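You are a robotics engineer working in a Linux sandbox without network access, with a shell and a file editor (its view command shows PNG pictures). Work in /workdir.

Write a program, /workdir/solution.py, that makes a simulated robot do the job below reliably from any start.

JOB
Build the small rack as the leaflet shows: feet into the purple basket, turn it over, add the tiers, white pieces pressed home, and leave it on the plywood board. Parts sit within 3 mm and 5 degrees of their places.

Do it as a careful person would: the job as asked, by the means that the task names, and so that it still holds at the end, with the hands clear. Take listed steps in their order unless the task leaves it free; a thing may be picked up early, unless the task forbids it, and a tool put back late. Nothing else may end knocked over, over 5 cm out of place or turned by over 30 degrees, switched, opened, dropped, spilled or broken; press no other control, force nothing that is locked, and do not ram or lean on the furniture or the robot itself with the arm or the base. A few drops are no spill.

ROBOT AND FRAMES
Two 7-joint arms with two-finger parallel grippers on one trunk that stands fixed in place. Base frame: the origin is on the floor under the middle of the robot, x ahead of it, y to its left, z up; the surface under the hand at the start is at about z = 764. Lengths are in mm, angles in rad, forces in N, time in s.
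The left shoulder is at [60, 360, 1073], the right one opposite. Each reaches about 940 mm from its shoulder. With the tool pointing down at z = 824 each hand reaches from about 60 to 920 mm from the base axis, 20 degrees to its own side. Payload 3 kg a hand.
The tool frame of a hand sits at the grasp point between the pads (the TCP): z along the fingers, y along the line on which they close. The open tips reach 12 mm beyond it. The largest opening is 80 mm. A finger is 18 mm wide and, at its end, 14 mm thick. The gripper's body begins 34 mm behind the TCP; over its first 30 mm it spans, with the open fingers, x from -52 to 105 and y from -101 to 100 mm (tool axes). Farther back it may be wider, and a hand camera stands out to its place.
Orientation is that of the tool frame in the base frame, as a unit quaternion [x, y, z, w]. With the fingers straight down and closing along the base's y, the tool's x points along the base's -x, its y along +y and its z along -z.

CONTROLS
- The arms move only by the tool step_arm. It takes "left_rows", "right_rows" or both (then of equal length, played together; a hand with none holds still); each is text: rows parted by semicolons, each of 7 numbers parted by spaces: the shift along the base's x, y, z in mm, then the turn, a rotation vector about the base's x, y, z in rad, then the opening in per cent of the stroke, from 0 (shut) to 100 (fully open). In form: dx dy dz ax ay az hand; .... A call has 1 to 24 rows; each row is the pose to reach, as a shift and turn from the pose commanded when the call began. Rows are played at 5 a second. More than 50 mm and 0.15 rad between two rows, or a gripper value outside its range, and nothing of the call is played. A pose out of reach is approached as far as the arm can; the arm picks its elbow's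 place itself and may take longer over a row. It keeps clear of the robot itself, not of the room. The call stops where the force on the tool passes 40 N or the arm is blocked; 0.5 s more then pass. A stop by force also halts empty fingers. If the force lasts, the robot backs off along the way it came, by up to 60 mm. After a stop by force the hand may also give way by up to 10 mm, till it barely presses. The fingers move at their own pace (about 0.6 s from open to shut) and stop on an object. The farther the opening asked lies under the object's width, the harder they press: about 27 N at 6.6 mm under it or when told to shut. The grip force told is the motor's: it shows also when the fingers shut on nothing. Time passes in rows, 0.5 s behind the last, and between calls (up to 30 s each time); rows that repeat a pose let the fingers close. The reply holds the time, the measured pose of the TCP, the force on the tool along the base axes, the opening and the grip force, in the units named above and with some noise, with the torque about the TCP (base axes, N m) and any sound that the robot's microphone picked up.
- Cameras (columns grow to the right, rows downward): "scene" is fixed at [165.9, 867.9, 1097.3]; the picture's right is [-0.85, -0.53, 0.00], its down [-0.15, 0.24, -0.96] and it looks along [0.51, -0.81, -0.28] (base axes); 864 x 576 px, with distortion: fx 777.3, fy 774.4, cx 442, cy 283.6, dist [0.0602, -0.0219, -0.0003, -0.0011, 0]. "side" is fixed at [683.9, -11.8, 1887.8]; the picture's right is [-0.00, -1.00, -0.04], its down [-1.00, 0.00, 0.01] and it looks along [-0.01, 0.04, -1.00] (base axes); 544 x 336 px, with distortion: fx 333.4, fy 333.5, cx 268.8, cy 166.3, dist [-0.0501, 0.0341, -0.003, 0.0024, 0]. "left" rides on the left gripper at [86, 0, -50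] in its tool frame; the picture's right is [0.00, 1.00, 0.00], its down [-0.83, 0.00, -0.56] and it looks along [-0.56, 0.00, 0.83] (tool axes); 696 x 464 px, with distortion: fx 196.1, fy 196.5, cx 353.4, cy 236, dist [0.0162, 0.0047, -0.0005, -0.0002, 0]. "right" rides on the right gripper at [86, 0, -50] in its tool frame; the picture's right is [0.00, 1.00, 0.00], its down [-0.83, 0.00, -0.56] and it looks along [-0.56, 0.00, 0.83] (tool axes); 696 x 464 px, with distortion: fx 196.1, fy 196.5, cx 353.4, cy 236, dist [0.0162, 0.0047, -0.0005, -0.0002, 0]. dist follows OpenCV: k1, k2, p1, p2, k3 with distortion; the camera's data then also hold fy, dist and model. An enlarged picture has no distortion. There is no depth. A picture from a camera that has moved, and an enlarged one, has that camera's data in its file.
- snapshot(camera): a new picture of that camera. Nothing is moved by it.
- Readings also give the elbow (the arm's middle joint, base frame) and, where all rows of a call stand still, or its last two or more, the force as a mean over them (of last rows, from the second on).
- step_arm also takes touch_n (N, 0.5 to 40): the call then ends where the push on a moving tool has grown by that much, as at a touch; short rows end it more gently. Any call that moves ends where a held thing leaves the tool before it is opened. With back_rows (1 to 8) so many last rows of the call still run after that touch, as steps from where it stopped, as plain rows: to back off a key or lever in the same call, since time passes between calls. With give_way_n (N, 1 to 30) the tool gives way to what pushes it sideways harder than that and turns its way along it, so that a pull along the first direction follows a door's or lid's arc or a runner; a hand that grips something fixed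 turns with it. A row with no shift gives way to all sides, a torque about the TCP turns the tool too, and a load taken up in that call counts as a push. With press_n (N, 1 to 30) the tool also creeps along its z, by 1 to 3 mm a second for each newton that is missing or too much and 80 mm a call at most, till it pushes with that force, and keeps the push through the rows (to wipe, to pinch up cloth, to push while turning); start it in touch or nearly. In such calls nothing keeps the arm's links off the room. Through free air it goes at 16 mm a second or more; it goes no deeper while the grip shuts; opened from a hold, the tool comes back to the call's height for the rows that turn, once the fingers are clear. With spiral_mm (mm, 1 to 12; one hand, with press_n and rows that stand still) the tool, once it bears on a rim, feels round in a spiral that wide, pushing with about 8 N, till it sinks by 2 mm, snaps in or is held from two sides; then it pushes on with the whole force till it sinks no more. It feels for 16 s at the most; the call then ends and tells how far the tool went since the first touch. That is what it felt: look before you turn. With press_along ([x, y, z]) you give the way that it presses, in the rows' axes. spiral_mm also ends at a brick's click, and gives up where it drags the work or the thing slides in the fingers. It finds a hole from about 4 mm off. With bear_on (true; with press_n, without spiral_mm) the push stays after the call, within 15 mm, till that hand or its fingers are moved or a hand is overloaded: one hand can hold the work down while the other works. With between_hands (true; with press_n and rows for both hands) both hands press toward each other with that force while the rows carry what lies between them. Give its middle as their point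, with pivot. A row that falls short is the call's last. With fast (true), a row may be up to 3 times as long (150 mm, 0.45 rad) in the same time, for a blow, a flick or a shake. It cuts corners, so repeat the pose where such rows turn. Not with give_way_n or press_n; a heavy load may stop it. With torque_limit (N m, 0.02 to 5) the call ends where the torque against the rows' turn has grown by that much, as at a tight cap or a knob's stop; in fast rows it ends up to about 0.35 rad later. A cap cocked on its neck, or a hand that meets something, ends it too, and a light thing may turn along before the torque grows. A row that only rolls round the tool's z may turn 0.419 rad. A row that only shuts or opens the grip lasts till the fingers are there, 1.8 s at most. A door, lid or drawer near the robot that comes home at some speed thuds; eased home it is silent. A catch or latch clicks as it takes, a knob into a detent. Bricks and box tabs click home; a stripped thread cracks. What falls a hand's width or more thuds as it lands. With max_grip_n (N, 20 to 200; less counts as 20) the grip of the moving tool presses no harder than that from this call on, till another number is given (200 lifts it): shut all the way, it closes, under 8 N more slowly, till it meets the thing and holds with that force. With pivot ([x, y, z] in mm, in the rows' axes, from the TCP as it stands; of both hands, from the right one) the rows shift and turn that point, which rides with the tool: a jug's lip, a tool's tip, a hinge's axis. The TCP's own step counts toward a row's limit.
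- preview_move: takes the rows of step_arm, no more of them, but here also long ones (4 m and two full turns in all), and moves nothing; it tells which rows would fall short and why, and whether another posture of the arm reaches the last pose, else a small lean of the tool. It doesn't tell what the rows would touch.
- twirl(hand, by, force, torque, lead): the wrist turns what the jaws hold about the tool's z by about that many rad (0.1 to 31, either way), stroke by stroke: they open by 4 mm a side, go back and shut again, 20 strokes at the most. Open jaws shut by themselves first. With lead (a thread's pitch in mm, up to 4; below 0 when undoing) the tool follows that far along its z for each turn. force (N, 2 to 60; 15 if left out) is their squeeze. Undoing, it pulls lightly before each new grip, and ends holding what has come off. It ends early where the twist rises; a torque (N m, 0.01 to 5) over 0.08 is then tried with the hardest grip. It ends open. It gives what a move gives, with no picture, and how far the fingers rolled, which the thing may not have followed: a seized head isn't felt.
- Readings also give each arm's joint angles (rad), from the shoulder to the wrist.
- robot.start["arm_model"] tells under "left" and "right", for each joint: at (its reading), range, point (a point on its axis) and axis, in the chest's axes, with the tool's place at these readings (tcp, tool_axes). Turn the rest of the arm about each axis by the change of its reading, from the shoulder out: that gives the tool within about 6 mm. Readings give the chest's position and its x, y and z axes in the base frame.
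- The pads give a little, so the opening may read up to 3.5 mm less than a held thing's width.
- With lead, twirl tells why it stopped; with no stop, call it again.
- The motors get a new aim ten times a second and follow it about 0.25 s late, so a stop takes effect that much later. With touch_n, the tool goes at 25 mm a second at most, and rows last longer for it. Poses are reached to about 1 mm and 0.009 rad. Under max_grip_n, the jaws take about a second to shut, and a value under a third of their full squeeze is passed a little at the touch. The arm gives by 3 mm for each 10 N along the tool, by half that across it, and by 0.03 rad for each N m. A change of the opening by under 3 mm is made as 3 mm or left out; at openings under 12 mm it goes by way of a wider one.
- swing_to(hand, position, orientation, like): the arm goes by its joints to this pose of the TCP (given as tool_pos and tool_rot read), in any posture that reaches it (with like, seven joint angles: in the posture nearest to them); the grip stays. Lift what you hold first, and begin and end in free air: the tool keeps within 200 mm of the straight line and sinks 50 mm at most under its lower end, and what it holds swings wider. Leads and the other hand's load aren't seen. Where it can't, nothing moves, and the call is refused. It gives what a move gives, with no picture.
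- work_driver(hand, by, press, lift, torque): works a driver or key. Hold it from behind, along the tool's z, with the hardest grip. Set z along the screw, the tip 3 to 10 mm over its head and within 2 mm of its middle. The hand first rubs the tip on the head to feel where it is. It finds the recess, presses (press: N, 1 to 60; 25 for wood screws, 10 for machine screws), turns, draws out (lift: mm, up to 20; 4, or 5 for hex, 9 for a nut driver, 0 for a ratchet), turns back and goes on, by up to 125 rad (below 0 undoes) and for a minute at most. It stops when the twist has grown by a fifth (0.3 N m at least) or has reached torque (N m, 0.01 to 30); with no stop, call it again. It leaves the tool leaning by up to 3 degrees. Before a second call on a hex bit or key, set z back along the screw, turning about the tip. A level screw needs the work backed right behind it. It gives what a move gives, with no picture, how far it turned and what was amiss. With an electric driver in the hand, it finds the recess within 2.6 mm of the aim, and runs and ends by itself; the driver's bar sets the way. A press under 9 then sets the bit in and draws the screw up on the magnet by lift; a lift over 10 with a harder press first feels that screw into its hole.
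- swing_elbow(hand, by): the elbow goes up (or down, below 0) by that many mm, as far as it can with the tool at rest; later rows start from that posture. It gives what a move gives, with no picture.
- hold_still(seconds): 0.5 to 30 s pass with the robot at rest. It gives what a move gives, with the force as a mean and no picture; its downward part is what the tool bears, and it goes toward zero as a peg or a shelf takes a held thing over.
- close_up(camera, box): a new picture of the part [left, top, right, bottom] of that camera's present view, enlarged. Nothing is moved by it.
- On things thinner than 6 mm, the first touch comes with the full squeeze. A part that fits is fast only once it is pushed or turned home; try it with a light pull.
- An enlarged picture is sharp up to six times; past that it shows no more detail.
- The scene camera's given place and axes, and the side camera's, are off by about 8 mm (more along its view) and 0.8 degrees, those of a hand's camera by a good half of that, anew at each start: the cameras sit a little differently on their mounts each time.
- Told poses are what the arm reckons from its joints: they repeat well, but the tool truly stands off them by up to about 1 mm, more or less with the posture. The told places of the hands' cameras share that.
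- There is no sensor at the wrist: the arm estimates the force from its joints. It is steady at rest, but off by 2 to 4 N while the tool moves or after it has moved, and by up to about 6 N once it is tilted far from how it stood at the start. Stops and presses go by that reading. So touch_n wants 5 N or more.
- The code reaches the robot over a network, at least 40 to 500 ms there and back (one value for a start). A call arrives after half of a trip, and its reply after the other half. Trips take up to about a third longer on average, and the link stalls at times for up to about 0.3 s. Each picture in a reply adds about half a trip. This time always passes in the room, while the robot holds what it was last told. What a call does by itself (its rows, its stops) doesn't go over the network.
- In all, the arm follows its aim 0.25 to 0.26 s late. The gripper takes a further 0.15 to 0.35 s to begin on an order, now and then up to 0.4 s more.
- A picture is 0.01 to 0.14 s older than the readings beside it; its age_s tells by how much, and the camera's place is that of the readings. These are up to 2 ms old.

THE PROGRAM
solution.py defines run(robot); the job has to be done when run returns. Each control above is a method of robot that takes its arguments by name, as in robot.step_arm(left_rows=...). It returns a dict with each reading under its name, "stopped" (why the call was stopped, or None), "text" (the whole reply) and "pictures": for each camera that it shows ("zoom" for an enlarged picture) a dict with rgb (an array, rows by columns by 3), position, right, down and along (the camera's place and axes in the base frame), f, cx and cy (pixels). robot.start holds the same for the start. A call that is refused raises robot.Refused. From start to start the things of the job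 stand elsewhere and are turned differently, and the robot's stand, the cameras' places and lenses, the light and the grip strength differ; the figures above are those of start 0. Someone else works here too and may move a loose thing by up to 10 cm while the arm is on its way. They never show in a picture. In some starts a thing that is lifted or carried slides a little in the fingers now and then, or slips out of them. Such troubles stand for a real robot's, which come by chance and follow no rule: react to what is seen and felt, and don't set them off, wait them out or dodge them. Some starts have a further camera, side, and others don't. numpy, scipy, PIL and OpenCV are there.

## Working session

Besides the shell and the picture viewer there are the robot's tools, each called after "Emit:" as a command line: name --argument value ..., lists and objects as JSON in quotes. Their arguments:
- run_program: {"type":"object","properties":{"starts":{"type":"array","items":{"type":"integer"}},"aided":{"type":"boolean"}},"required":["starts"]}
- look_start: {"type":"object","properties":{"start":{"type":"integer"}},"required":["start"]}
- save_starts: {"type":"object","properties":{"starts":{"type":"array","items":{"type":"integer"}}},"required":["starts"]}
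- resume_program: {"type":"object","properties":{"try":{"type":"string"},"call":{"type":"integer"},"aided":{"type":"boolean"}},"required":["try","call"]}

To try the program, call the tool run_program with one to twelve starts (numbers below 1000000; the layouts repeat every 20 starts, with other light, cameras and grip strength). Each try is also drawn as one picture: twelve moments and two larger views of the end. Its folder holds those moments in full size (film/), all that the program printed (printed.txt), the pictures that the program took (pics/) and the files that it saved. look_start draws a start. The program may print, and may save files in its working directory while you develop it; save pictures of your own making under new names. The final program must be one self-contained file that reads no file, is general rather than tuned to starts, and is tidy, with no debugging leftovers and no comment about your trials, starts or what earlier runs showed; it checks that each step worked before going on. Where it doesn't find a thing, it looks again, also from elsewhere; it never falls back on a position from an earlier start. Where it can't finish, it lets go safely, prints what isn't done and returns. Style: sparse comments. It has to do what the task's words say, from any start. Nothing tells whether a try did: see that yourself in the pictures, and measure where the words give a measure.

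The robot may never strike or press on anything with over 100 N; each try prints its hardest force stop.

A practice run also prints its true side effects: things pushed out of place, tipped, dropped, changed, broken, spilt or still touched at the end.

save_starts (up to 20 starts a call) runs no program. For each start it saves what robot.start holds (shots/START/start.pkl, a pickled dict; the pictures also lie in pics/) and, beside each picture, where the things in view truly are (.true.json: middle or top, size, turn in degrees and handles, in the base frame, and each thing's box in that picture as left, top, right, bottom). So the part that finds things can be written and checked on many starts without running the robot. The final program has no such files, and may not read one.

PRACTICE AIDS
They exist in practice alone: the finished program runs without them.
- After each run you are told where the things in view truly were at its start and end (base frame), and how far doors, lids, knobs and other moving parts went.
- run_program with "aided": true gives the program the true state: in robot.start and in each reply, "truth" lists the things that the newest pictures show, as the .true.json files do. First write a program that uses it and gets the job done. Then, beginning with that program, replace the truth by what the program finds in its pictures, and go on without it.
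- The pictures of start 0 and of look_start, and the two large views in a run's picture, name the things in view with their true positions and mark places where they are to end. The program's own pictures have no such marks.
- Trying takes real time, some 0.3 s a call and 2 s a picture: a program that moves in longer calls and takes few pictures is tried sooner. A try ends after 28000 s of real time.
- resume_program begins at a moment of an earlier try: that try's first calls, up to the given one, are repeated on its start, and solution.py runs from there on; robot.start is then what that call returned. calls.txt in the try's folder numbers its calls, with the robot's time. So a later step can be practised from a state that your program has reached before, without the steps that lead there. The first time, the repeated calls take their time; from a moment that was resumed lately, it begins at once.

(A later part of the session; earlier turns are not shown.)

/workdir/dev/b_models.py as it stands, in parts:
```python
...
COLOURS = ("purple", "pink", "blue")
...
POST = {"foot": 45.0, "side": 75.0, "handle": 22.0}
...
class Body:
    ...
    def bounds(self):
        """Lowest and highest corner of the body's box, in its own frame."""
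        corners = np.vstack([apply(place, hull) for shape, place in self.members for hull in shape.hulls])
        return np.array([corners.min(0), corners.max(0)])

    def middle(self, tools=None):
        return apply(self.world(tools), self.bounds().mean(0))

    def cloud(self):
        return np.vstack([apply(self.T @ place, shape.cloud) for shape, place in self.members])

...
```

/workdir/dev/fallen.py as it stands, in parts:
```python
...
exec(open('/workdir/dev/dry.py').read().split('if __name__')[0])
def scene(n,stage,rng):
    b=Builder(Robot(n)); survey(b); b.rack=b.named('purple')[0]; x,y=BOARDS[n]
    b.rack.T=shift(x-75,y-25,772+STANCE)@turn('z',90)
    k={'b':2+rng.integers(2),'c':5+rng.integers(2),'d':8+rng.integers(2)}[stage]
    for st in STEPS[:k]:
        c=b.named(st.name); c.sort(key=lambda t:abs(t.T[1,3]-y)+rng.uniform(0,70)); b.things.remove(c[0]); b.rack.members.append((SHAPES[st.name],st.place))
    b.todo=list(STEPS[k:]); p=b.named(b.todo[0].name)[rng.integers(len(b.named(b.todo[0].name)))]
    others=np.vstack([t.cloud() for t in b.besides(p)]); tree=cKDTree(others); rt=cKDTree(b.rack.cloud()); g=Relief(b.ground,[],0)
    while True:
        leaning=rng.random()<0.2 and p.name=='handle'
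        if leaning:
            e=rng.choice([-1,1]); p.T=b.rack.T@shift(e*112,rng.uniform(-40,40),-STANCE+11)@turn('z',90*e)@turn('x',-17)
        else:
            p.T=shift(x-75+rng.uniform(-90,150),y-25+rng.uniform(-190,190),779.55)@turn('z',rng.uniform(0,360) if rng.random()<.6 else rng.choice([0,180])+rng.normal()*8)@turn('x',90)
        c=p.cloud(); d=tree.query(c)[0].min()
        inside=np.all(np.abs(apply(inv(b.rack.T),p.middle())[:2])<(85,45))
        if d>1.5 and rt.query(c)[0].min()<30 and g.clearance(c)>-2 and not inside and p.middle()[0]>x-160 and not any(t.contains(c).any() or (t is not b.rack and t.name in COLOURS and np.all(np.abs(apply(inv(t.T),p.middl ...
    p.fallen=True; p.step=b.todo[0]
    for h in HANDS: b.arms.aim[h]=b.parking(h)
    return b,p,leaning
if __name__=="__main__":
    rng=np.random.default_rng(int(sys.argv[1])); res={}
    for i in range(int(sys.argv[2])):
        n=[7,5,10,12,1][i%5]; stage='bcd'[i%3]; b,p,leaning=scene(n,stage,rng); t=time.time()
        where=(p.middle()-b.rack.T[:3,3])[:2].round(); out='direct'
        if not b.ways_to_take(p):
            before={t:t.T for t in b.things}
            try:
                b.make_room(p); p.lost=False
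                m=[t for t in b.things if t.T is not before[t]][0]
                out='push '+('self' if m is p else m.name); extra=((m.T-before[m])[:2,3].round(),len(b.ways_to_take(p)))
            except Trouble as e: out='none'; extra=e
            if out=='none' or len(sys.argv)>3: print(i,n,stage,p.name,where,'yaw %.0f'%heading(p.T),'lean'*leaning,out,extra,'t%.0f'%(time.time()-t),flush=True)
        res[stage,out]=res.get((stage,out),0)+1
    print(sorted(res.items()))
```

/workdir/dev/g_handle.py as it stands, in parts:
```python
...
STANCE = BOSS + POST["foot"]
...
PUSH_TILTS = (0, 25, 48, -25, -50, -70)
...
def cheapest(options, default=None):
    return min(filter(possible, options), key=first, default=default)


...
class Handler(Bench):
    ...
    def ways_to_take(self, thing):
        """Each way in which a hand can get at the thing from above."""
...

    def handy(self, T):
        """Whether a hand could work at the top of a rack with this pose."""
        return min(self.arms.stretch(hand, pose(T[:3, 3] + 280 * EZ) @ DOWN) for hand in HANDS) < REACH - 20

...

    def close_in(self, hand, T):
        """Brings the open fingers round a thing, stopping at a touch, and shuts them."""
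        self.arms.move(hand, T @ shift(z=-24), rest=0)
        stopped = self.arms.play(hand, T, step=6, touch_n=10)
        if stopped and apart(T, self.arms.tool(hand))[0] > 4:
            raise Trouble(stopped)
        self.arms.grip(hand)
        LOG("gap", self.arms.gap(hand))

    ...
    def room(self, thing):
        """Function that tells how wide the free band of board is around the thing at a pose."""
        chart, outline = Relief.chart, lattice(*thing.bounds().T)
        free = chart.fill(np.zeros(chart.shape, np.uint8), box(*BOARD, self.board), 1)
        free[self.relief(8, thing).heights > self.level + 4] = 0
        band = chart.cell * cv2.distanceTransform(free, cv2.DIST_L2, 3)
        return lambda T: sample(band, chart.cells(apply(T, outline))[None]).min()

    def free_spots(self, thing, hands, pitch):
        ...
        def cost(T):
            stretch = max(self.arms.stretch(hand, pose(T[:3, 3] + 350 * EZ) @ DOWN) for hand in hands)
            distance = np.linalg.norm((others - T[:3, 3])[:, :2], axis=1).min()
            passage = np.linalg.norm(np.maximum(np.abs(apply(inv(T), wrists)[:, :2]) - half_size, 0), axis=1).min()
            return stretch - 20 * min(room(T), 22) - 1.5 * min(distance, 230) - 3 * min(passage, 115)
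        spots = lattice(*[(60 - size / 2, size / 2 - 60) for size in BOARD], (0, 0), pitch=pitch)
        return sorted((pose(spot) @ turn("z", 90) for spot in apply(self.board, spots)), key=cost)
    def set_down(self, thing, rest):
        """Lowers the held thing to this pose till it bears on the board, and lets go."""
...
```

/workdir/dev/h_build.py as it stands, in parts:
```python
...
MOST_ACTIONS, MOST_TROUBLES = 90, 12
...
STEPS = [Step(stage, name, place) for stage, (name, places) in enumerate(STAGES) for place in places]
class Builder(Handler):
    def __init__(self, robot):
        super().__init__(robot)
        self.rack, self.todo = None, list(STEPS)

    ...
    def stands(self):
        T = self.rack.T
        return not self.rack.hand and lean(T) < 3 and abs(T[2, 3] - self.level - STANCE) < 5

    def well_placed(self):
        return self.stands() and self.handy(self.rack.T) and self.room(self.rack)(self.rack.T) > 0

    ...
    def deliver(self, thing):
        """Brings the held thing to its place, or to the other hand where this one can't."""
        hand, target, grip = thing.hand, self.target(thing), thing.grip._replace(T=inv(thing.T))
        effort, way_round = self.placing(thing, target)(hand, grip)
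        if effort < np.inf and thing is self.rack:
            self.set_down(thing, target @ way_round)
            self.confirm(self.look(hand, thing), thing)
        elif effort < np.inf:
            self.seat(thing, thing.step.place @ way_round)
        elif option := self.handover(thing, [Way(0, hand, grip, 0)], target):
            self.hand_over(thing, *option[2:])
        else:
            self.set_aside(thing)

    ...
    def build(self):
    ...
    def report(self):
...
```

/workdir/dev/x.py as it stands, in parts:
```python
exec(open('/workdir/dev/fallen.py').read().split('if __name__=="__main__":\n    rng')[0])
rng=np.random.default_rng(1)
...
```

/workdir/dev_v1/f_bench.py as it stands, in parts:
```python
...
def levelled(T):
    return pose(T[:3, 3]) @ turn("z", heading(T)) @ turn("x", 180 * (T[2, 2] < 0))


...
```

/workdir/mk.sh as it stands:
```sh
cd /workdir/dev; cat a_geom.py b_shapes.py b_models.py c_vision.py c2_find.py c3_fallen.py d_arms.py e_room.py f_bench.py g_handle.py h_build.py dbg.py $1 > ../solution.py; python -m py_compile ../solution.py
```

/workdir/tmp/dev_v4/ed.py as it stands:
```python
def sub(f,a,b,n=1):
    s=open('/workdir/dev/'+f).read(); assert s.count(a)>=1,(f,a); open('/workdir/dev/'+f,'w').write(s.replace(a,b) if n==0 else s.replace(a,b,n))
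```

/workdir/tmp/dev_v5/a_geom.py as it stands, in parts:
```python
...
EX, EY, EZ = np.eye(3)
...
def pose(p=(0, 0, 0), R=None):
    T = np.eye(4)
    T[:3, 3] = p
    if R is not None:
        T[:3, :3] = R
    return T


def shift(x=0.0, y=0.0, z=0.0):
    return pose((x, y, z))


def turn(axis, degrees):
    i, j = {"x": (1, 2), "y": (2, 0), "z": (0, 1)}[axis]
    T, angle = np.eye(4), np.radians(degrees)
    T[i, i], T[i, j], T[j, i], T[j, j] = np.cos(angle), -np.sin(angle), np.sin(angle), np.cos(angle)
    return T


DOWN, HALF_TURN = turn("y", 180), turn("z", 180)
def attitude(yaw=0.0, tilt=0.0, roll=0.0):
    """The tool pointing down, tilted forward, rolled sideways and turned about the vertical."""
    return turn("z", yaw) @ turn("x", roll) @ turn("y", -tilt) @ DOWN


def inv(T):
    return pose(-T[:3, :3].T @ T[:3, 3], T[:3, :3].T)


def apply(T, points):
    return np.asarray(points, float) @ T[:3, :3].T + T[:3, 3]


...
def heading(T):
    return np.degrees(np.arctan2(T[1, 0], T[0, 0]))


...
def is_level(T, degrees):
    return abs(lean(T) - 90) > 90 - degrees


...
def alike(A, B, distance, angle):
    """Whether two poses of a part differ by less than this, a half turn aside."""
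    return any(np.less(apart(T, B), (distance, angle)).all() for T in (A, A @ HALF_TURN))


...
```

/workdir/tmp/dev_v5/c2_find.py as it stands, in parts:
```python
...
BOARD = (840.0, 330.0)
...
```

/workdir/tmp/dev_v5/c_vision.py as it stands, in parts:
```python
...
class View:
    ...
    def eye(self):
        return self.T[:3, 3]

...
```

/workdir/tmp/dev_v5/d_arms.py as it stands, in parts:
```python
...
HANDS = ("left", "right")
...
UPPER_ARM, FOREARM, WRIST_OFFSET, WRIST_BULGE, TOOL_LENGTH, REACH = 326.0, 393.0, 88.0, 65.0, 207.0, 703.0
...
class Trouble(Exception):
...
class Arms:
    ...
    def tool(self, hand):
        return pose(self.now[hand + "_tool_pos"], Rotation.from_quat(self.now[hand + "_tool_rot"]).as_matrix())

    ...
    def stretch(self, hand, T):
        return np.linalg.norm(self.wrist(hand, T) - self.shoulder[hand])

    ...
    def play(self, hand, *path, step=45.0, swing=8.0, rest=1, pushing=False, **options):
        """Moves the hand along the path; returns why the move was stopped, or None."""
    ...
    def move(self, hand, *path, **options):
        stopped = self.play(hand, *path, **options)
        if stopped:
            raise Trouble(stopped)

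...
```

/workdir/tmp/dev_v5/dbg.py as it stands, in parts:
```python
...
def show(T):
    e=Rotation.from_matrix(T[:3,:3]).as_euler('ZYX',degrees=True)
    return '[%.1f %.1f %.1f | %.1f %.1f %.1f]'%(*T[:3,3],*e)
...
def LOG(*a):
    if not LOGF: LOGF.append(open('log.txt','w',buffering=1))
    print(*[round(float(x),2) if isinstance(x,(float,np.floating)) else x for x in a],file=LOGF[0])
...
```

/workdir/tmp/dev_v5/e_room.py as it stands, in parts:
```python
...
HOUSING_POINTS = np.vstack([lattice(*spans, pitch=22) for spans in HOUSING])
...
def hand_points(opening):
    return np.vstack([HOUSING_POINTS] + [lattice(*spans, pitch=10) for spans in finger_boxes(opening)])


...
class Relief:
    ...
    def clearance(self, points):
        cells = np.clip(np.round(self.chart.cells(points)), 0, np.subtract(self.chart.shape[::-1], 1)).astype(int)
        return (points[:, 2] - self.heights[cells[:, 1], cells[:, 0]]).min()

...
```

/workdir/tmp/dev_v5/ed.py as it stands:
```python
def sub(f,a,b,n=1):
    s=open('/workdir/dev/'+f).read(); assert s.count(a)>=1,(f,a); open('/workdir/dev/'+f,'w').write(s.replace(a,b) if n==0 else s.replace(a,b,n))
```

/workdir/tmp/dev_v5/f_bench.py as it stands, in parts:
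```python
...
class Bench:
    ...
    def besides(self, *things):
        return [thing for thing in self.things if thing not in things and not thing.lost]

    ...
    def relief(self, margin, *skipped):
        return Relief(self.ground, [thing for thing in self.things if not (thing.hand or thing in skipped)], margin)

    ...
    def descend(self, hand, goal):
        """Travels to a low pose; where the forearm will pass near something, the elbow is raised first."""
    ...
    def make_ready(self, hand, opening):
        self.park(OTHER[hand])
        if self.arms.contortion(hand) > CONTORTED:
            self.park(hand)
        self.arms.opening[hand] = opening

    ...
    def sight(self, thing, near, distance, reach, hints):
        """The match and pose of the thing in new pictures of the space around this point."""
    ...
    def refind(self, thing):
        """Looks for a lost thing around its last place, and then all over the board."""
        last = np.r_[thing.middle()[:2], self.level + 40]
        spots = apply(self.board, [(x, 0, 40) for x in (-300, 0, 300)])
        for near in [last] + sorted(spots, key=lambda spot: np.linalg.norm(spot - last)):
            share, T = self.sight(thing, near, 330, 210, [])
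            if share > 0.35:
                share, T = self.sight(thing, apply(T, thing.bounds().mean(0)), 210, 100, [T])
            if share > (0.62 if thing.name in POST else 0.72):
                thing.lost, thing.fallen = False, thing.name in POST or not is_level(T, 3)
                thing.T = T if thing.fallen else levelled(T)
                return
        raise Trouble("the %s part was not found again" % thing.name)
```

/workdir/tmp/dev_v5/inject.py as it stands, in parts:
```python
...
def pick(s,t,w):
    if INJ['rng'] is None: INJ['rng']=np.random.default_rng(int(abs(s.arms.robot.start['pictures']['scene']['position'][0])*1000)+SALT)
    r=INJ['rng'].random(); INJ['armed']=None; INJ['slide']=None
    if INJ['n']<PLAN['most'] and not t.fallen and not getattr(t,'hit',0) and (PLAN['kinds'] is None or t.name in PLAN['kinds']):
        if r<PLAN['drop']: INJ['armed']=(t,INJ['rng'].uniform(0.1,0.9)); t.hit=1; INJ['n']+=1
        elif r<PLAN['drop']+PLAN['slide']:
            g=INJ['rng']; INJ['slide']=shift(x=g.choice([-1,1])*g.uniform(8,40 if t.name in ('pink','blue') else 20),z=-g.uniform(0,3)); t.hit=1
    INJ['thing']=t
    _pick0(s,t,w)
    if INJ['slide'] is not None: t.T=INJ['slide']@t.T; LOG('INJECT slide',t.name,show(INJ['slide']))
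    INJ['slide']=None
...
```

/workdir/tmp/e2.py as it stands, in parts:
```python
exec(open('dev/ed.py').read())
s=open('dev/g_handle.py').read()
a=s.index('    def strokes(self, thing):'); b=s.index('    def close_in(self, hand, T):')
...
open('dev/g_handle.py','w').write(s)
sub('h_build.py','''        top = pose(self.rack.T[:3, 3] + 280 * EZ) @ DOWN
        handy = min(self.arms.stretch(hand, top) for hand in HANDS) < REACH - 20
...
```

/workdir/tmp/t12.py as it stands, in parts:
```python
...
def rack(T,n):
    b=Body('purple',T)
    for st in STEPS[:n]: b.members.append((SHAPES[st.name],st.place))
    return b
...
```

```bash
cd /workdir; cat > tmp/e3.py <<'EOF'
exec(open('dev/ed.py').read())
s=open('dev/g_handle.py').read()
a=s.index('    def handy(self, T):'); b=s.index('    def close_in(self, hand, T):')
new='''    def spare_reach(self, T):
        """How much reach the nearer hand has left at the top of a rack with this pose."""
        return REACH - 20 - min(self.arms.stretch(hand, pose(T[:3, 3] + 280 * EZ) @ DOWN) for hand in HANDS)

    def slides(self, body, thing):
        """Each free slide of the body over the board that helps to get at the thing: cost, bearing and length."""
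        before, points, is_basket = body.T, body.cloud(), body.name in COLOURS
        fixed, loose = self.relief(0, body, thing), self.relief(0, body)
        gap = cKDTree(points).query(thing.cloud()[::9])[0].min()
        for bearing in heading(before) + np.arange(0, 360, 90 if is_basket else 30) if gap < 150 else ():
            way, dragging = turn("z", bearing)[:3, 0], False
            retreats = body is not thing and way @ (body.middle() - thing.middle()) > -20
            for length in (25, 50, 75, 100, 125, 150):
                moved, T = points + length * way, pose(length * way) @ before
                spare = self.spare_reach(T) if is_basket else 100
                on_board = np.all(np.abs(apply(inv(self.board), moved)[:, :2]) < np.divide(BOARD, 2))
                if not on_board or fixed.clearance(moved) < -4 or spare < 0:
                    break
                dragging |= loose.clearance(moved) < -4
                body.T = T
                count = len(self.ways_to_take(thing))
                body.T = before
                if length >= 50 and (count or retreats):
                    gain = 12 * np.sqrt(min(count, 30)) + 0.4 * min(spare, 100) + 40 * (count > 0)
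                    yield 0.3 * (length + gap) + 50 * dragging - gain, bearing, length

    def pushes(self, body, thing, bearing, length):
        """Each way to push the body along with shut fingertips: effort, hand and first tool pose."""
        frame, is_basket = pose(body.cloud().mean(0) * [1, 1, 0]) @ turn("z", bearing), body.name in COLOURS
        points, way = apply(inv(frame), body.cloud()), frame[:3, 0]
        low = min(self.level + 60, points[:, 2].max() - 14) if is_basket else max(points[:, 2].min(), self.level) + 3.5
        before, fingers = self.relief(3), hand_points(0)
        after = self.relief(4, body, *[thing] * thing.fallen)
        for hand in HANDS:
            stops = [(0, self.clearance(hand, before, fingers)), (20, self.clearance(hand, before, HOUSING_POINTS))]
            stops += [(ahead, self.clearance(hand, after, fingers)) for ahead in np.linspace(40, length + 18, 4)]
            for lane in (0,) if is_basket else (0, -22, 22, -44, 44):
                met = points[(np.abs(points[:, 1] - lane) < 7) & (np.abs(points[:, 2] - low - 9) < 8)]
                for yaw, tilt in product(range(0, 360, 180 if is_basket else 30), PUSH_TILTS) if len(met) else ():
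                    tip = shift(met[:, 0].min() - 24, lane, low + 9 * abs(np.sin(np.radians(tilt))))
                    T = frame @ tip @ attitude(yaw, tilt) @ shift(z=-12)
                    if all(self.effort(hand, pose(ahead * way) @ T, 0, clear) < np.inf for ahead, clear in stops):
                        yield self.effort(hand, T, 60) + abs(lane) + 20 * (not is_basket), hand, T

    def make_room(self, thing):
        """Pushes a thing that no grip fits into the open, or pushes a basket out of the way."""
        bodies = [body for body in self.besides(thing) if body.name in COLOURS] + [thing] * thing.fallen
        option = cheapest((cost + effort, hand, T, body, bearing, length) for body in bodies
                          for cost, bearing, length in self.slides(body, thing)
                          for effort, hand, T in self.pushes(body, thing, bearing, length))
        arms, thing.lost = self.arms, True
        if not option:
            raise Trouble("no hand can get at the %s part" % thing.name)
        _, hand, T, body, bearing, length = option
        LOG("DRAW OUT", hand, thing.name, show(thing.T), body.name, show(T @ DOWN), bearing, length, option[0])
        way = turn("z", bearing)[:3, 0]
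        self.failed.append((hand, T))
        self.make_ready(hand, 0)
        self.descend(hand, T)
        arms.play(hand, pose((length + 18) * way) @ T, step=4, touch_n=10, pushing=True)
        body.T = pose(max((arms.tool(hand) - T)[:3, 3] @ way - 18, 0) * way) @ body.T
        arms.move(hand, pose(-20 * way) @ arms.aim[hand], step=8)

'''
s=s[:a]+new+s[b:]
open('dev/g_handle.py','w').write(s)
sub('h_build.py','self.handy(self.rack.T)','self.spare_reach(self.rack.T) > 0')
s=open('dev/fallen.py').read()
s=s[:s.index('if __name__=="__main__":\n    rng')]+'''if __name__=="__main__":
    rng=np.random.default_rng(int(sys.argv[1])); res={}
    for i in range(int(sys.argv[2])):
        n=[7,5,10,12,1][i%5]; stage='bcd'[i%3]; b,p,leaning=scene(n,stage,rng); t=time.time()
        where=(p.middle()-b.rack.T[:3,3])[:2].round(); yaw=heading(p.T); out='none'; did=[]
        for k in range(4):
            if b.ways_to_take(p): out='ok%d'%k; break
            before={t:t.T for t in b.things}
            try: b.make_room(p); p.lost=False
            except Trouble as e: break
            m=[t for t in b.things if t.T is not before[t]][0]
            did.append((m.name[:2],*(m.T-before[m])[:2,3].round().astype(int).tolist()))
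            if leaning and k==0: p.T=shift(z=779.55-p.T[2,3])@p.T@turn('x',17-90)
        if out!='none' and did:
            try:
                b.things=[t for t in b.things]; Builder.survey=lambda s:None; import io,contextlib
                so=io.StringIO()
                with contextlib.redirect_stdout(so): b.build()
                did.append(b.report()[:11]+' T%d'%so.getvalue().count('Trouble'))
            except Exception as e: did.append(repr(e))
        if out=='none' or did: print(i,n,stage,p.name,where,'yaw %.0f'%yaw,'lean'*leaning,out,did,'t%.0f'%(time.time()-t),flush=True)
        res[out]=res.get(out,0)+1
    print(sorted(res.items()))
'''
s=s.replace('def scene(n,stage,rng):','''def refind(s,t): t.lost=False; t.fallen=t.name in POST
Builder.refind=refind
def scene(n,stage,rng):''')
open('dev/fallen.py','w').write(s)
EOF
python tmp/e3.py; cd dev; (timeout 570 python fallen.py 1 30 > ../tmp/d1.txt 2>&1 & timeout 570 python fallen.py 2 30 > ../tmp/d2.txt 2>&1; wait); cat ../tmp/d1.txt ../tmp/d2.txt | cut -c1-200
```

```text
1 5 c side [-55.  -5.] yaw -132  ok1 [('pu', 100, 0), 'The rack is T0'] t11
2 10 d handle [ 10. 107.] yaw 180 lean ok1 [('pu', 0, -150), 'The rack is T0'] t12
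4 1 c side [103.  28.] yaw 2  ok1 [('pu', 150, 0), 'The rack is T0'] t8
5 7 d handle [  23. -107.] yaw 0 lean ok1 [('pu', 0, 150), 'The rack is T0'] t10
7 10 c side [105. -17.] yaw -172  none [('pu', 0, -50)] t8
8 12 d handle [ 37. 107.] yaw 180 lean ok1 [('pu', 0, -150), 'The rack is T0'] t13
11 5 d handle [-22. 107.] yaw 180 lean ok1 [('pu', 100, 0), 'The rack is T0'] t11
17 10 d handle [ 36. 107.] yaw 180 lean ok1 [('pu', 0, -150), 'The rack is T0'] t9
18 12 b side [57. 14.] yaw 26  ok1 [('pu', 0, -50), 'Not done, s T0'] t38
22 10 c side [142. 100.] yaw 14  ok1 [('pu', 0, -50), 'The rack is T0'] t14
23 12 d handle [  21. -107.] yaw 0 lean ok1 [('pu', 0, 150), 'The rack is T0'] t10
25 7 c side [-51. -11.] yaw 18  ok1 [('pu', 100, 0), 'The rack is T0'] t10
26 5 d handle [ -20. -107.] yaw 0 lean ok1 [('pu', 0, 150), 'The rack is T0'] t9
29 1 d handle [ 79. -17.] yaw 53  ok2 [('pu', 0, -50), ('pu', 0, -150), 'The rack is T0'] t9
[('none', 1), ('ok0', 16), ('ok1', 12), ('ok2', 1)]
1 5 c side [127. -53.] yaw 62  none [] t5
2 10 d handle [  35. -107.] yaw 0 lean ok1 [('pu', 0, 150), 'The rack is T0'] t13
7 10 c side [62. 33.] yaw 179  none [('pu', 0, -50)] t4
8 12 d handle [  31. -107.] yaw 0 lean ok1 [('pu', 0, 150), 'The rack is T0'] t9
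9 1 b side [47. -4.] yaw -111  ok1 [('pu', 125, 0), 'The rack is T0'] t16
10 7 c side [ 68. -11.] yaw -7  ok1 [('pu', 150, 0), 'The rack is T0'] t7
11 5 d handle [ 36. 107.] yaw 180 lean ok1 [('pu', 150, 0), 'The rack is T0'] t10
16 5 c side [110.  51.] yaw 70  ok1 [('pu', 0, -50), 'The rack is T0'] t11
17 10 d handle [ -36. -107.] yaw 0 lean ok1 [('pu', 0, 150), 'The rack is T0'] t8
19 1 c side [130.  11.] yaw -176  none [('pu', 0, -50)] t17
20 7 d handle [-26. 107.] yaw 180 lean ok1 [('pu', 125, 0), 'The rack is T0'] t9
23 12 d handle [ 27. 107.] yaw 180 lean ok1 [('pu', 0, -150), 'The rack is T0'] t9
26 5 d handle [66. 23.] yaw -24  ok1 [('pu', 150, 0), 'The rack is T0'] t9
28 12 c side [153.  81.] yaw 38  none [('pu', 0, -50)] t9
29 1 d handle [130. -68.] yaw 15  ok1 [('pu', 0, 125), 'The rack is T0'] t15
[('none', 4), ('ok0', 15), ('ok1', 11)]
```

Emit:
save_starts --starts '[72]'

```text
shots/72: start.pkl, pics/000_scene.true.json, pics/000_right.true.json, pics/000_left.true.json, pics/000_side.true.json
```

```bash
cd /workdir; (cat dev/resume.py; echo "RESUME=(72,'027_start72',73); LOST=()") > dev/res1.py; sh mk.sh res1.py; cd dev; cat > x.py <<'EOF'
exec(open('/workdir/dev/fallen.py').read().split('if __name__=="__main__":\n    rng')[0])
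rng=np.random.default_rng(1)
for i in range(19):
    n=[7,5,10,12,1][i%5]; stage='bcd'[i%3]; b,p,leaning=scene(n,stage,rng)
Builder.survey=lambda s:None; MOST_ACTIONS=14
b.build()
EOF
timeout 300 python x.py; grep -E "^(PICK|DRAW|HAND|SET|SEAT)" ../tmp/mock/log.txt | cut -c1-150
```

```text
PICK left purple [554.5 185.0 836.0 | -90.0 0.0 9.0] [0.0 55.5 -8.0 | 0.0 0.0 171.0] (16, 0.0, True) 40 27.03 0.0
PICK left purple [734.5 170.0 836.0 | -90.0 0.0 9.0] [0.0 55.5 -8.0 | 0.0 0.0 171.0] (16, 0.0, True) 40 36.73 0.0
PICK left purple [734.5 170.0 836.0 | -90.0 0.0 9.0] [0.0 55.5 -8.0 | 0.0 0.0 171.0] (16, 0.0, True) 40 36.73 0.0
PICK left purple [734.5 170.0 836.0 | -90.0 0.0 9.0] [0.0 55.5 -8.0 | 0.0 0.0 171.0] (16, 0.0, True) 40 36.73 0.0
PICK left purple [734.5 170.0 836.0 | -90.0 0.0 9.0] [0.0 55.5 -8.0 | 0.0 0.0 171.0] (16, 0.0, True) 40 36.73 0.0
PICK left purple [734.5 170.0 836.0 | -90.0 0.0 9.0] [0.0 55.5 -8.0 | 0.0 0.0 171.0] (16, 0.0, True) 40 36.73 0.0
PICK left purple [734.5 170.0 836.0 | -90.0 0.0 9.0] [0.0 55.5 -8.0 | 0.0 0.0 171.0] (16, 0.0, True) 40 36.73 0.0
```

```bash
cd /workdir; cat > tmp/e4.py <<'EOF'
exec(open('dev/ed.py').read())
sub('h_build.py','''        return self.stands() and self.spare_reach(self.rack.T) > 0 and self.room(self.rack)(self.rack.T) > 0
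''','''        T = self.rack.T
        return self.stands() and (alike(T, self.site, 15, 10) or min(self.spare_reach(T), self.room(self.rack)(T)) > 0)
''')
sub('h_build.py','''        self.rack, self.todo = None, list(STEPS)''','''        self.rack, self.site, self.todo = None, np.eye(4), list(STEPS)''')
sub('h_build.py','''            self.set_down(thing, target @ way_round)
''','''            self.site = target
            self.set_down(thing, target @ way_round)
''')
sub('g_handle.py','''            return stretch - 20 * min(room(T), 22) - 1.5 * min(distance, 230) - 3 * min(passage, 115)
''','''            remoteness = stretch + 20 * max(0.0, -self.spare_reach(shift(z=STANCE) @ T))
            return remoteness - 20 * min(room(T), 22) - 1.5 * min(distance, 230) - 3 * min(passage, 115)
''')
EOF
python tmp/e4.py; cd dev; (timeout 300 python x.py; grep -E "^(PICK|DRAW|HAND|SET|SEAT)" ../tmp/mock/log.txt | cut -c1-110 | head -6; timeout 500 python dry.py 10 16 7 12 | cut -c1-70); cd ..;  sh mk.sh res1.py
```

```text
PICK left purple [554.5 185.0 836.0 | -90.0 0.0 9.0] [0.0 55.5 -8.0 | 0.0 0.0 171.0] (16, 0.0, True) 40 27.03 
PICK left side [691.7 266.4 789.2 | -64.2 -14.0 0.0] [52.0 9.6 -12.7 | -90.0 76.0 0.0] (9, 23.4, False) 33 59.
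HAND OVER left side [633.4 45.2 950.9 | 139.2 40.2 -111.0] [629.1 -11.5 1029.3 | 170.0 -45.5 142.9] [0.0 0.0 6
SEAT right side [580.0 165.0 912.5 | -0.0 -0.0 -0.0] 652.66 0.0
PICK right side [765.0 -145.0 852.5 | 0.0 0.0 0.0] [0.0 0.0 68.5 | 180.0 0.0 180.0] (6, 0.0, True) 30 33.13 0.
SEAT right side [580.0 -5.0 912.5 | -0.0 0.0 0.0] 543.66 0.0
10 (735, 210) The rack is built site [-75. -30.] worst 691 Lfo+175/0 L
16 (735, 110) The rack is built site [-75. -10.] worst 696 Lfo+175/7 R
7 (535, 260) The rack is built site [-75. -30.] worst 630 Lfo+175/0 Lf
12 (685, 210) The rack is built site [-75. -30.] worst 678 Lfo+175/0 L
```

Emit:
resume_program --try "027_start72" --call 291 --aided true

```text
start 72: the program ran to its end; ended at 1402 s after 292 calls; force stops 0; side effects: none; picture: runs/029_start72/film.png
truly, at the start (base frame, mm): plywood board top [685.0, 210.0, 772.0], turned -90.0 degrees; purple basket middle [705.0, 210.0, 795.0], turned -90.0 degrees; small pink basket middle [597.0, 485.0, 795.0], turned -90.0 degrees; small blue basket middle [597.0, -65.0, 795.0], turned -90.0 degrees; small foot panel middle [765.0, 385.0, 801.0], turned -90.0 degrees; small foot panel middle [765.0, 35.0, 801.0], turned -90.0 degrees; small side panel middle [765.0, 505.0, 821.0], turned -90.0 degrees; small side panel middle [765.0, -85.0, 821.0], turned -90.0 degrees; small side panel middle [765.0, 565.0, 821.0], turned -90.0 degrees; small side panel middle [765.0, -145.0, 821.0], turned -90.0 degrees; arched handle middle [765.0, 445.0, 800.0], turned -90.0 degrees; arched handle middle [765.0, -25.0, 800.0], turned -90.0 degrees; rack parts board middle [685.0, 210.0, 774.0], turned -90.0 degrees
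truly, at the end (base frame, mm): plywood board top [685.0, 210.0, 772.0], turned -90.0 degrees; purple basket middle [613.0, 184.0, 821.0], turned -90.0 degrees; small pink basket middle [613.0, 184.0, 923.0], turned -90.0 degrees; small blue basket middle [613.0, 184.0, 1025.0], turned -90.0 degrees; small foot panel middle [613.0, 99.0, 800.0], turned -90.0 degrees; small foot panel middle [612.0, 269.0, 800.0], turned -90.0 degrees; small side panel middle [613.0, 269.0, 983.0], turned -90.0 degrees; small side panel middle [613.0, 99.0, 983.0], turned -90.0 degrees; small side panel middle [612.0, 269.0, 881.0], turned -90.0 degrees; small side panel middle [613.0, 99.0, 881.0], turned -90.0 degrees; arched handle middle [613.0, 269.0, 1064.0], turned -90.0 degrees; arched handle middle [613.0, 99.0, 1064.0], turned -90.0 degrees
truly, parts that move: right tool box catch turns from 0 (shut) to 100 (open) degrees: 0 at the start, 0 to 0 on the way, 0 at the end
Trouble: the handle part was not found again
Trouble: the handle part was not found again
The rack is built and stands on the board.
```

```bash
cd /workdir; grep -E "^(resumed|PICK|SEAT|HAND OVER|DROPPED|TROUBLE|sight|DRAW OUT|SET ASIDE|gap|review)" runs/029_start72/log.txt | cut -c1-170 | head -70; grep -A9 "^DRAW OUT" runs/029_start72/log.txt | sed -E 's/ w\[[^]]*\] q\[[^]]*\]//' | cut -c1-170 | head -24
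```

```text
resumed ['handle', 'handle'] [('purple', False), ('handle', True), ('handle', False)]
review purple [610.0 179.4 843.6 | 90.1 -0.2 0.3] 0.89
sight handle [645.9 280.1 768.4 | 2.3 -6.6 -14.7] 0.74 v001_left
sight handle [643.9 284.9 783.1 | 1.0 -4.1 4.0] 0.62 v005_left
review purple [610.0 179.7 843.8 | 90.1 -0.2 0.4] 0.91
sight handle [830.9 405.9 797.8 | 107.0 -21.5 147.7] 0.42 v009_left
sight handle [828.1 412.0 814.4 | 109.0 -30.6 147.0] 0.34 v013_left
review purple [610.4 179.2 843.6 | 90.0 -0.3 0.4] 0.83
sight handle [850.4 560.2 761.8 | -93.0 4.3 29.4] 0.39 v017_left
sight handle [837.3 476.8 790.5 | -90.1 -0.1 19.7] 0.34 v021_left
review purple [611.5 178.6 844.8 | 90.0 -0.1 0.2] 0.85
sight handle [818.3 -66.3 812.3 | -104.5 -21.6 -144.4] 0.46 v025_right
sight handle [828.4 -66.0 806.7 | -107.4 -33.8 -149.1] 0.21 v029_right
TROUBLE the handle part was not found again
review purple [609.9 179.9 843.4 | 90.1 -0.3 0.3] 0.92
sight handle [853.8 325.7 819.4 | 120.8 -1.9 84.8] 0.37 v033_left
sight handle [853.8 349.3 764.7 | 85.7 10.1 -23.8] 0.33 v037_left
review purple [610.0 179.9 843.7 | 90.1 -0.3 0.4] 0.91
sight handle [827.4 404.6 801.3 | -93.6 -2.4 -151.5] 0.44 v041_left
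sight handle [838.4 458.1 787.4 | -84.2 15.5 21.4] 0.38 v045_left
review purple [610.2 179.4 843.3 | 90.0 -0.2 0.3] 0.85
sight handle [846.4 476.9 766.2 | -80.6 16.9 32.0] 0.48 v049_left
sight handle [824.9 433.1 817.1 | -84.0 10.5 -150.1] 0.34 v053_left
review purple [611.4 178.5 844.8 | 90.1 -0.0 0.2] 0.85
sight handle [845.8 -74.0 776.9 | -80.6 2.2 37.6] 0.46 v057_right
sight handle [835.6 -72.1 795.8 | -89.0 2.0 25.8] 0.34 v061_right
TROUBLE the handle part was not found again
review purple [610.1 179.9 843.5 | 90.0 -0.3 0.3] 0.9
sight handle [643.0 286.0 784.0 | -178.6 -1.3 -13.9] 0.96 v065_left
sight handle [643.2 285.7 784.5 | 1.5 1.3 13.1] 0.93 v069_left
DRAW OUT left handle [643.2 285.7 784.5 | 1.5 1.3 13.1] purple [610.3 309.8 844.5 | 90.0 70.0 0.0] 270.05 125 -23.86
review purple [610.9 60.3 843.2 | 90.1 -0.3 0.4] 0.89
sight handle [640.8 292.6 779.4 | 8.7 0.4 90.1] 0.96 v073_left
sight handle [640.5 292.9 780.4 | 8.7 0.0 91.1] 0.88 v077_left
PICK left handle [587.2 297.3 790.3 | -81.3 -12.9 -0.0] [-52.0 9.6 -12.7 | -90.0 76.0 0.0] (9, 23.4, False) 33 58.16 1111.2
gap 9.2
HAND OVER left handle [604.6 21.4 1116.6 | 103.8 29.2 167.1] [671.0 -11.8 1132.0 | 177.9 15.8 100.5] [1.0 0.0 41.3 | 180.0 21.0 180.0] 1139.8
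gap 5.5
SEAT right handle [614.2 143.9 1088.8 | 0.1 -20.3 0.1] 640.26 1173.6
DRAW OUT right handle [763.9 -25.4 782.3 | -0.4 0.9 0.4] purple [612.5 -67.1 846.6 | 90.2 -48.0 0.0] 90.24 125 -47.87
review purple [611.9 183.7 844.9 | 90.2 -0.0 0.1] 0.83
sight handle [763.7 -25.3 785.4 | -0.1 -0.1 0.2] 0.85 v090_right
sight handle [763.5 -25.3 785.9 | -0.0 0.2 0.2] 0.88 v094_right
PICK right handle [764.7 -25.5 827.2 | -0.1 -20.8 0.2] [1.0 0.0 41.3 | 180.0 21.0 180.0] (6, 12.6, True) 30 50.81 1321.2
gap 5.5
SEAT right handle [613.2 98.2 1090.6 | 0.0 -20.8 0.9] 606.01 1349.9
DRAW OUT left handle [643.2 285.7 784.5 | 1.5 1.3 13.1] purple [610.3 309.8 844.5 | 90.0 70.0 0.0] 270.05 125 -23.86
      #162 t1040 l p[ 610.  310. 1166.] e[-0.2 -0.3 -0.2] a[-0.3  0.   0. ] F[ 1. -2. -2.] gap0.0 st509 
      #163 t1048 l p[ 610.  310. 1000.] e[-0.   0.2 -0.2] a[-0.3 -0.   0.1] F[-0. -1. -2.] gap0.0 st484 
      #164 t1055 l p[610. 310. 844.] e[-0.   0.4  0. ] a[-0.3 -0.  -0. ] F[-1. -3. -1.] gap0.0 st504 
      #165 t1060 l p[610. 234. 845.] e[-0.3  0.2  0.3] a[-0.2 -0.   0.1] F[ 1.  1. -1.] gap0.0 st488 
      #166 t1064 l p[610. 167. 845.] e[-0.1  0.   0.7] a[-0.2 -0.   0.1] F[-0.  1. -1.] gap0.0 st485 
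      #167 t1066 l p[610. 187. 845.] e[-0.4  0.1  0.4] a[-0.2 -0.   0.1] F[-1. -3. -1.] gap0.0 st485 
      #168 t1070 l p[ 609.  241. 1168.] e[0.7 0.2 0.3] a[-0.   0.3 -0.1] F[ 0. -1. -1.] gap80.0 st606 
      #169 t1074 l p[ 605.  351. 1076.] e[-0.5 -0.1  1.2] a[0.1 0.1 0.1] F[1. 0. 0.] gap80.0 st513 
      #171 t1078 l p[ 641.  281. 1168.] e[-0.1 -0.3  0.2] a[-0.   0.2  0. ] F[-1.  0. -2.] gap80.0 st673 
--
DRAW OUT right handle [763.9 -25.4 782.3 | -0.4 0.9 0.4] purple [612.5 -67.1 846.6 | 90.2 -48.0 0.0] 90.24 125 -47.87
      #232 t1237 l p[ 514.  221. 1205.] e[0.4 0.1 0.1] a[-0.1 -0.1 -0.3] F[-0. -2. -1.] gap80.0 st507 
      #233 t1241 l p[ 380.  554. 1172.] e[-0.2 -0.1 -0.4] a[ 0.2  0.1 -0.3] F[ 0.  0. -1.] gap80.0 st419 
      #235 t1248 r p[ 611.  -68. 1163.] e[-1.2 -1.4 -0. ] a[-0.   0.3  0.1] F[ 1. -2.  0.] gap0.0 st526 
      #236 t1254 r p[ 612.  -68. 1017.] e[-0.7 -0.5 -0.3] a[-0.   0.3  0.1] F[ 1. -2.  1.] gap0.0 st489 
      #237 t1261 r p[612. -68. 891.] e[-0.9 -1.  -0.5] a[-0.1  0.2  0. ] F[ 2. -3.  0.] gap0.0 st486 
  descend 45.15
      #239 t1265 r p[612. -67. 846.] e[-0.1  0.4 -0.3] a[ 0.2 -0.2  0.1] F[ 0. -2.  1.] gap0.0 st493 
      #240 t1270 r p[612.   9. 847.] e[0.3 0.8 0.6] a[ 0.2 -0.2  0.1] F[ 2. -4.  3.] gap0.0 st519 
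      #241 t1275 r p[612.  75. 847.] e[ 0.2 -0.6  0.1] a[ 0.2 -0.1  0.2] F[ 2. -4.  3.] gap0.0 st548 
```

```bash
cd /workdir; cat > tmp/e5.py <<'EOF'
exec(open('dev/ed.py').read())
sub('f_bench.py','''            if share > 0.35:
                share, T = self.sight(thing, apply(T, thing.bounds().mean(0)), 210, 100, [T])
            if share > (0.62 if thing.name in POST else 0.72):
                thing.lost, thing.fallen = False, thing.name in POST or not is_level(T, 3)
                thing.T = T if thing.fallen else levelled(T)
                return
''','''            for promising, enough in ((0.35, 0.8), (0.5, 0.72), (0.55, 0.62 if thing.name in POST else 0.72)):
                if share < promising:
                    break
                share, T = self.sight(thing, apply(T, thing.bounds().mean(0)), 210, 100, [T])
                if share > enough:
                    thing.lost, thing.fallen = False, thing.name in POST or not is_level(T, 3)
                    thing.T = T if thing.fallen else levelled(T)
                    return
''')
EOF
python tmp/e5.py; sed -e "s/INJ\['rng'\].uniform(0.1,0.9)/INJ['rng'].uniform(0.35,1.0)/" -e "s/^PLAN=.*/PLAN=dict(drop=0.5,slide=0.0,most=3,kinds=('side','handle'))/" -e "s/^SALT=1/SALT=5/" dev/inject.py > dev/inj2.py; sh mk.sh inj2.py
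```

```text
(no output)
```

Emit:
run_program --starts '[81,83,87,90]' --aided true

```text
start 81: the program ran to its end; ended at 992 s after 489 calls; force stops 0; side effects: none; picture: runs/030_start81/film.png
truly, at the start (base frame, mm): plywood board top [585.0, 110.0, 772.0], turned -90.0 degrees; purple basket middle [605.0, 110.0, 795.0], turned -90.0 degrees; small pink basket middle [497.0, 385.0, 795.0], turned -90.0 degrees; small blue basket middle [497.0, -165.0, 795.0], turned -90.0 degrees; small foot panel middle [665.0, 285.0, 801.0], turned -90.0 degrees; small foot panel middle [665.0, -65.0, 801.0], turned -90.0 degrees; small side panel middle [665.0, 405.0, 821.0], turned -90.0 degrees; small side panel middle [665.0, -185.0, 821.0], turned -90.0 degrees; small side panel middle [665.0, 465.0, 821.0], turned -90.0 degrees; small side panel middle [665.0, -245.0, 821.0], turned -90.0 degrees; arched handle middle [665.0, 345.0, 800.0], turned -90.0 degrees; arched handle middle [665.0, -125.0, 800.0], turned -90.0 degrees; rack parts board middle [585.0, 110.0, 774.0], turned -90.0 degrees; right tool box catch middle [788.0, -577.0, 896.0], turned to 0.0 degrees (shut 0.0, open 100.0); rack leaflet middle [889.0, 122.0, 897.0], turned -90.0 degrees; rubber mallet middle [810.0, -400.0, 793.0], turned 6.0 degrees
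truly, at the end (base frame, mm): plywood board top [585.0, 110.0, 772.0], turned -90.0 degrees; purple basket middle [505.0, 88.0, 821.0], turned -91.0 degrees; small pink basket middle [505.0, 88.0, 923.0], turned -91.0 degrees; small blue basket middle [506.0, 88.0, 1025.0], turned -90.0 degrees; small foot panel middle [506.0, 173.0, 800.0], turned -91.0 degrees; small foot panel middle [504.0, 3.0, 800.0], turned -91.0 degrees; small side panel middle [506.0, 173.0, 983.0], turned -91.0 degrees; small side panel middle [505.0, 3.0, 983.0], turned -91.0 degrees; small side panel middle [506.0, 173.0, 881.0], turned -91.0 degrees; small side panel middle [504.0, 3.0, 881.0], turned 89.0 degrees; arched handle middle [507.0, 173.0, 1064.0], turned -90.0 degrees; arched handle middle [505.0, 3.0, 1064.0], turned -90.0 degrees
truly, parts that move: right tool box catch turns from 0 (shut) to 100 (open) degrees: 0 at the start, 0 to 0 on the way, 0 at the end
Trouble: the left hand holds nothing
Trouble: the right hand holds nothing
Trouble: the left hand holds nothing
Trouble: the blue part is not where it was
The rack is built and stands on the board.

start 83: the program ran to its end; ended at 1003 s after 522 calls; force stops 0; side effects: none; picture: runs/030_start83/film.png
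truly, at the start (base frame, mm): plywood board top [635.0, 160.0, 772.0], turned -90.0 degrees; purple basket middle [655.0, 160.0, 795.0], turned -90.0 degrees; small pink basket middle [547.0, 435.0, 795.0], turned -90.0 degrees; small blue basket middle [547.0, -115.0, 795.0], turned -90.0 degrees; small foot panel middle [715.0, 335.0, 801.0], turned -90.0 degrees; small foot panel middle [715.0, -15.0, 801.0], turned -90.0 degrees; small side panel middle [715.0, 455.0, 821.0], turned -90.0 degrees; small side panel middle [715.0, -135.0, 821.0], turned -90.0 degrees; small side panel middle [715.0, 515.0, 821.0], turned -90.0 degrees; small side panel middle [715.0, -195.0, 821.0], turned -90.0 degrees; arched handle middle [715.0, 395.0, 800.0], turned -90.0 degrees; arched handle middle [715.0, -75.0, 800.0], turned -90.0 degrees; rack parts board middle [635.0, 160.0, 774.0], turned -90.0 degrees; right tool box catch middle [838.0, -527.0, 896.0], turned to 0.0 degrees (shut 0.0, open 100.0); rubber mallet middle [860.0, -350.0, 793.0], turned 6.0 degrees; yellow t-shirt middle [562.0, -650.0, 786.0], its own corners (two of the hem, then the upper outer ends) [[511.0, -673.0, 767.0], [566.0, -644.0, 766.0], [594.0, -712.0, 765.0], [518.0, -535.0, 765.0]], the middle of its top edge [607.0, -615.0, 766.0], 22% lying open
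truly, at the end (base frame, mm): plywood board top [635.0, 160.0, 772.0], turned -90.0 degrees; purple basket middle [556.0, 135.0, 821.0], turned -92.0 degrees; small pink basket middle [557.0, 135.0, 923.0], turned -92.0 degrees; small blue basket middle [557.0, 135.0, 1025.0], turned -92.0 degrees; small foot panel middle [559.0, 220.0, 800.0], turned -92.0 degrees; small foot panel middle [553.0, 50.0, 800.0], turned -92.0 degrees; small side panel middle [560.0, 220.0, 881.0], turned -92.0 degrees; small side panel middle [554.0, 50.0, 881.0], turned -92.0 degrees; small side panel middle [560.0, 220.0, 983.0], turned 88.0 degrees; small side panel middle [554.0, 50.0, 983.0], turned -92.0 degrees; arched handle middle [560.0, 220.0, 1064.0], turned -92.0 degrees; arched handle middle [554.0, 50.0, 1064.0], turned -92.0 degrees
truly, parts that move: right tool box catch turns from 0 (shut) to 100 (open) degrees: 0 at the start, 0 to 0 on the way, 0 at the end
Trouble: the left hand holds nothing
Trouble: the left hand holds nothing
The rack is built and stands on the board.

start 87: the program ran to its end; ended at 861 s after 426 calls; force stops 0; side effects: none; picture: runs/030_start87/film.png
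truly, at the start (base frame, mm): plywood board top [535.0, 260.0, 772.0], turned -90.0 degrees; purple basket middle [555.0, 260.0, 795.0], turned -90.0 degrees; small pink basket middle [447.0, 535.0, 795.0], turned -90.0 degrees; small blue basket middle [447.0, -15.0, 795.0], turned -90.0 degrees; small foot panel middle [615.0, 435.0, 801.0], turned -90.0 degrees; small foot panel middle [615.0, 85.0, 801.0], turned -90.0 degrees; small side panel middle [615.0, 555.0, 821.0], turned -90.0 degrees; small side panel middle [615.0, -35.0, 821.0], turned -90.0 degrees; small side panel middle [615.0, 615.0, 821.0], turned -90.0 degrees; small side panel middle [615.0, -95.0, 821.0], turned -90.0 degrees; arched handle middle [615.0, 495.0, 800.0], turned -90.0 degrees; arched handle middle [615.0, 25.0, 800.0], turned -90.0 degrees; rack parts board middle [535.0, 260.0, 774.0], turned -90.0 degrees; rack leaflet middle [845.0, 188.0, 897.0], turned -86.0 degrees; right tool box catch middle [738.0, -427.0, 896.0], turned to 0.0 degrees (shut 0.0, open 100.0); rubber mallet middle [760.0, -250.0, 793.0], turned 6.0 degrees
truly, at the end (base frame, mm): plywood board top [535.0, 260.0, 772.0], turned -90.0 degrees; purple basket middle [462.0, 217.0, 821.0], turned -91.0 degrees; small pink basket middle [462.0, 217.0, 923.0], turned 89.0 degrees; small blue basket middle [463.0, 217.0, 1025.0], turned -91.0 degrees; small foot panel middle [460.0, 132.0, 800.0], turned -91.0 degrees; small foot panel middle [463.0, 302.0, 800.0], turned -91.0 degrees; small side panel middle [461.0, 132.0, 881.0], turned -91.0 degrees; small side panel middle [464.0, 302.0, 881.0], turned -91.0 degrees; small side panel middle [464.0, 302.0, 983.0], turned -91.0 degrees; small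 side panel middle [461.0, 132.0, 983.0], turned -91.0 degrees; arched handle middle [464.0, 301.0, 1064.0], turned -91.0 degrees; arched handle middle [461.0, 132.0, 1064.0], turned -91.0 degrees
truly, parts that move: right tool box catch turns from 0 (shut) to 100 (open) degrees: 0 at the start, 0 to 0 on the way, 0 at the end
Trouble: the left hand holds nothing
Trouble: the right hand holds nothing
The rack is built and stands on the board.

start 90: the program ran to its end; ended at 990 s after 517 calls; force stops 0; side effects: none; picture: runs/030_start90/film.png
truly, at the start (base frame, mm): plywood board top [735.0, 210.0, 772.0], turned -90.0 degrees; purple basket middle [755.0, 210.0, 795.0], turned -90.0 degrees; small pink basket middle [647.0, 485.0, 795.0], turned -90.0 degrees; small blue basket middle [647.0, -65.0, 795.0], turned -90.0 degrees; small foot panel middle [815.0, 385.0, 801.0], turned -90.0 degrees; small foot panel middle [815.0, 35.0, 801.0], turned -90.0 degrees; small side panel middle [815.0, 505.0, 821.0], turned -90.0 degrees; small side panel middle [815.0, -85.0, 821.0], turned -90.0 degrees; small side panel middle [815.0, 565.0, 821.0], turned -90.0 degrees; small side panel middle [815.0, -145.0, 821.0], turned -90.0 degrees; arched handle middle [815.0, 445.0, 800.0], turned -90.0 degrees; arched handle middle [815.0, -25.0, 800.0], turned -90.0 degrees; right tool box catch middle [938.0, -477.0, 896.0], turned to 0.0 degrees (shut 0.0, open 100.0); yellow t-shirt middle [662.0, -600.0, 786.0], its own corners (two of the hem, then the upper outer ends) [[611.0, -624.0, 767.0], [666.0, -594.0, 766.0], [694.0, -662.0, 765.0], [618.0, -485.0, 765.0]], the middle of its top edge [707.0, -565.0, 766.0], 22%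 lying open
truly, at the end (base frame, mm): plywood board top [735.0, 210.0, 772.0], turned -90.0 degrees; purple basket middle [654.0, 285.0, 821.0], turned -89.0 degrees; small pink basket middle [654.0, 285.0, 923.0], turned -89.0 degrees; small blue basket middle [654.0, 285.0, 1025.0], turned -89.0 degrees; small foot panel middle [655.0, 200.0, 800.0], turned -89.0 degrees; small foot panel middle [652.0, 370.0, 800.0], turned -89.0 degrees; small side panel middle [653.0, 370.0, 881.0], turned -89.0 degrees; small side panel middle [656.0, 200.0, 881.0], turned -89.0 degrees; small side panel middle [653.0, 370.0, 983.0], turned -89.0 degrees; small side panel middle [656.0, 200.0, 983.0], turned -89.0 degrees; arched handle middle [653.0, 369.0, 1064.0], turned -89.0 degrees; arched handle middle [656.0, 200.0, 1064.0], turned -89.0 degrees
truly, parts that move: right tool box catch turns from 0 (shut) to 100 (open) degrees: 0 at the start, 0 to 0 on the way, 0 at the end
Trouble: the left hand holds nothing
Trouble: the right hand holds nothing
The rack is built and stands on the board.
```

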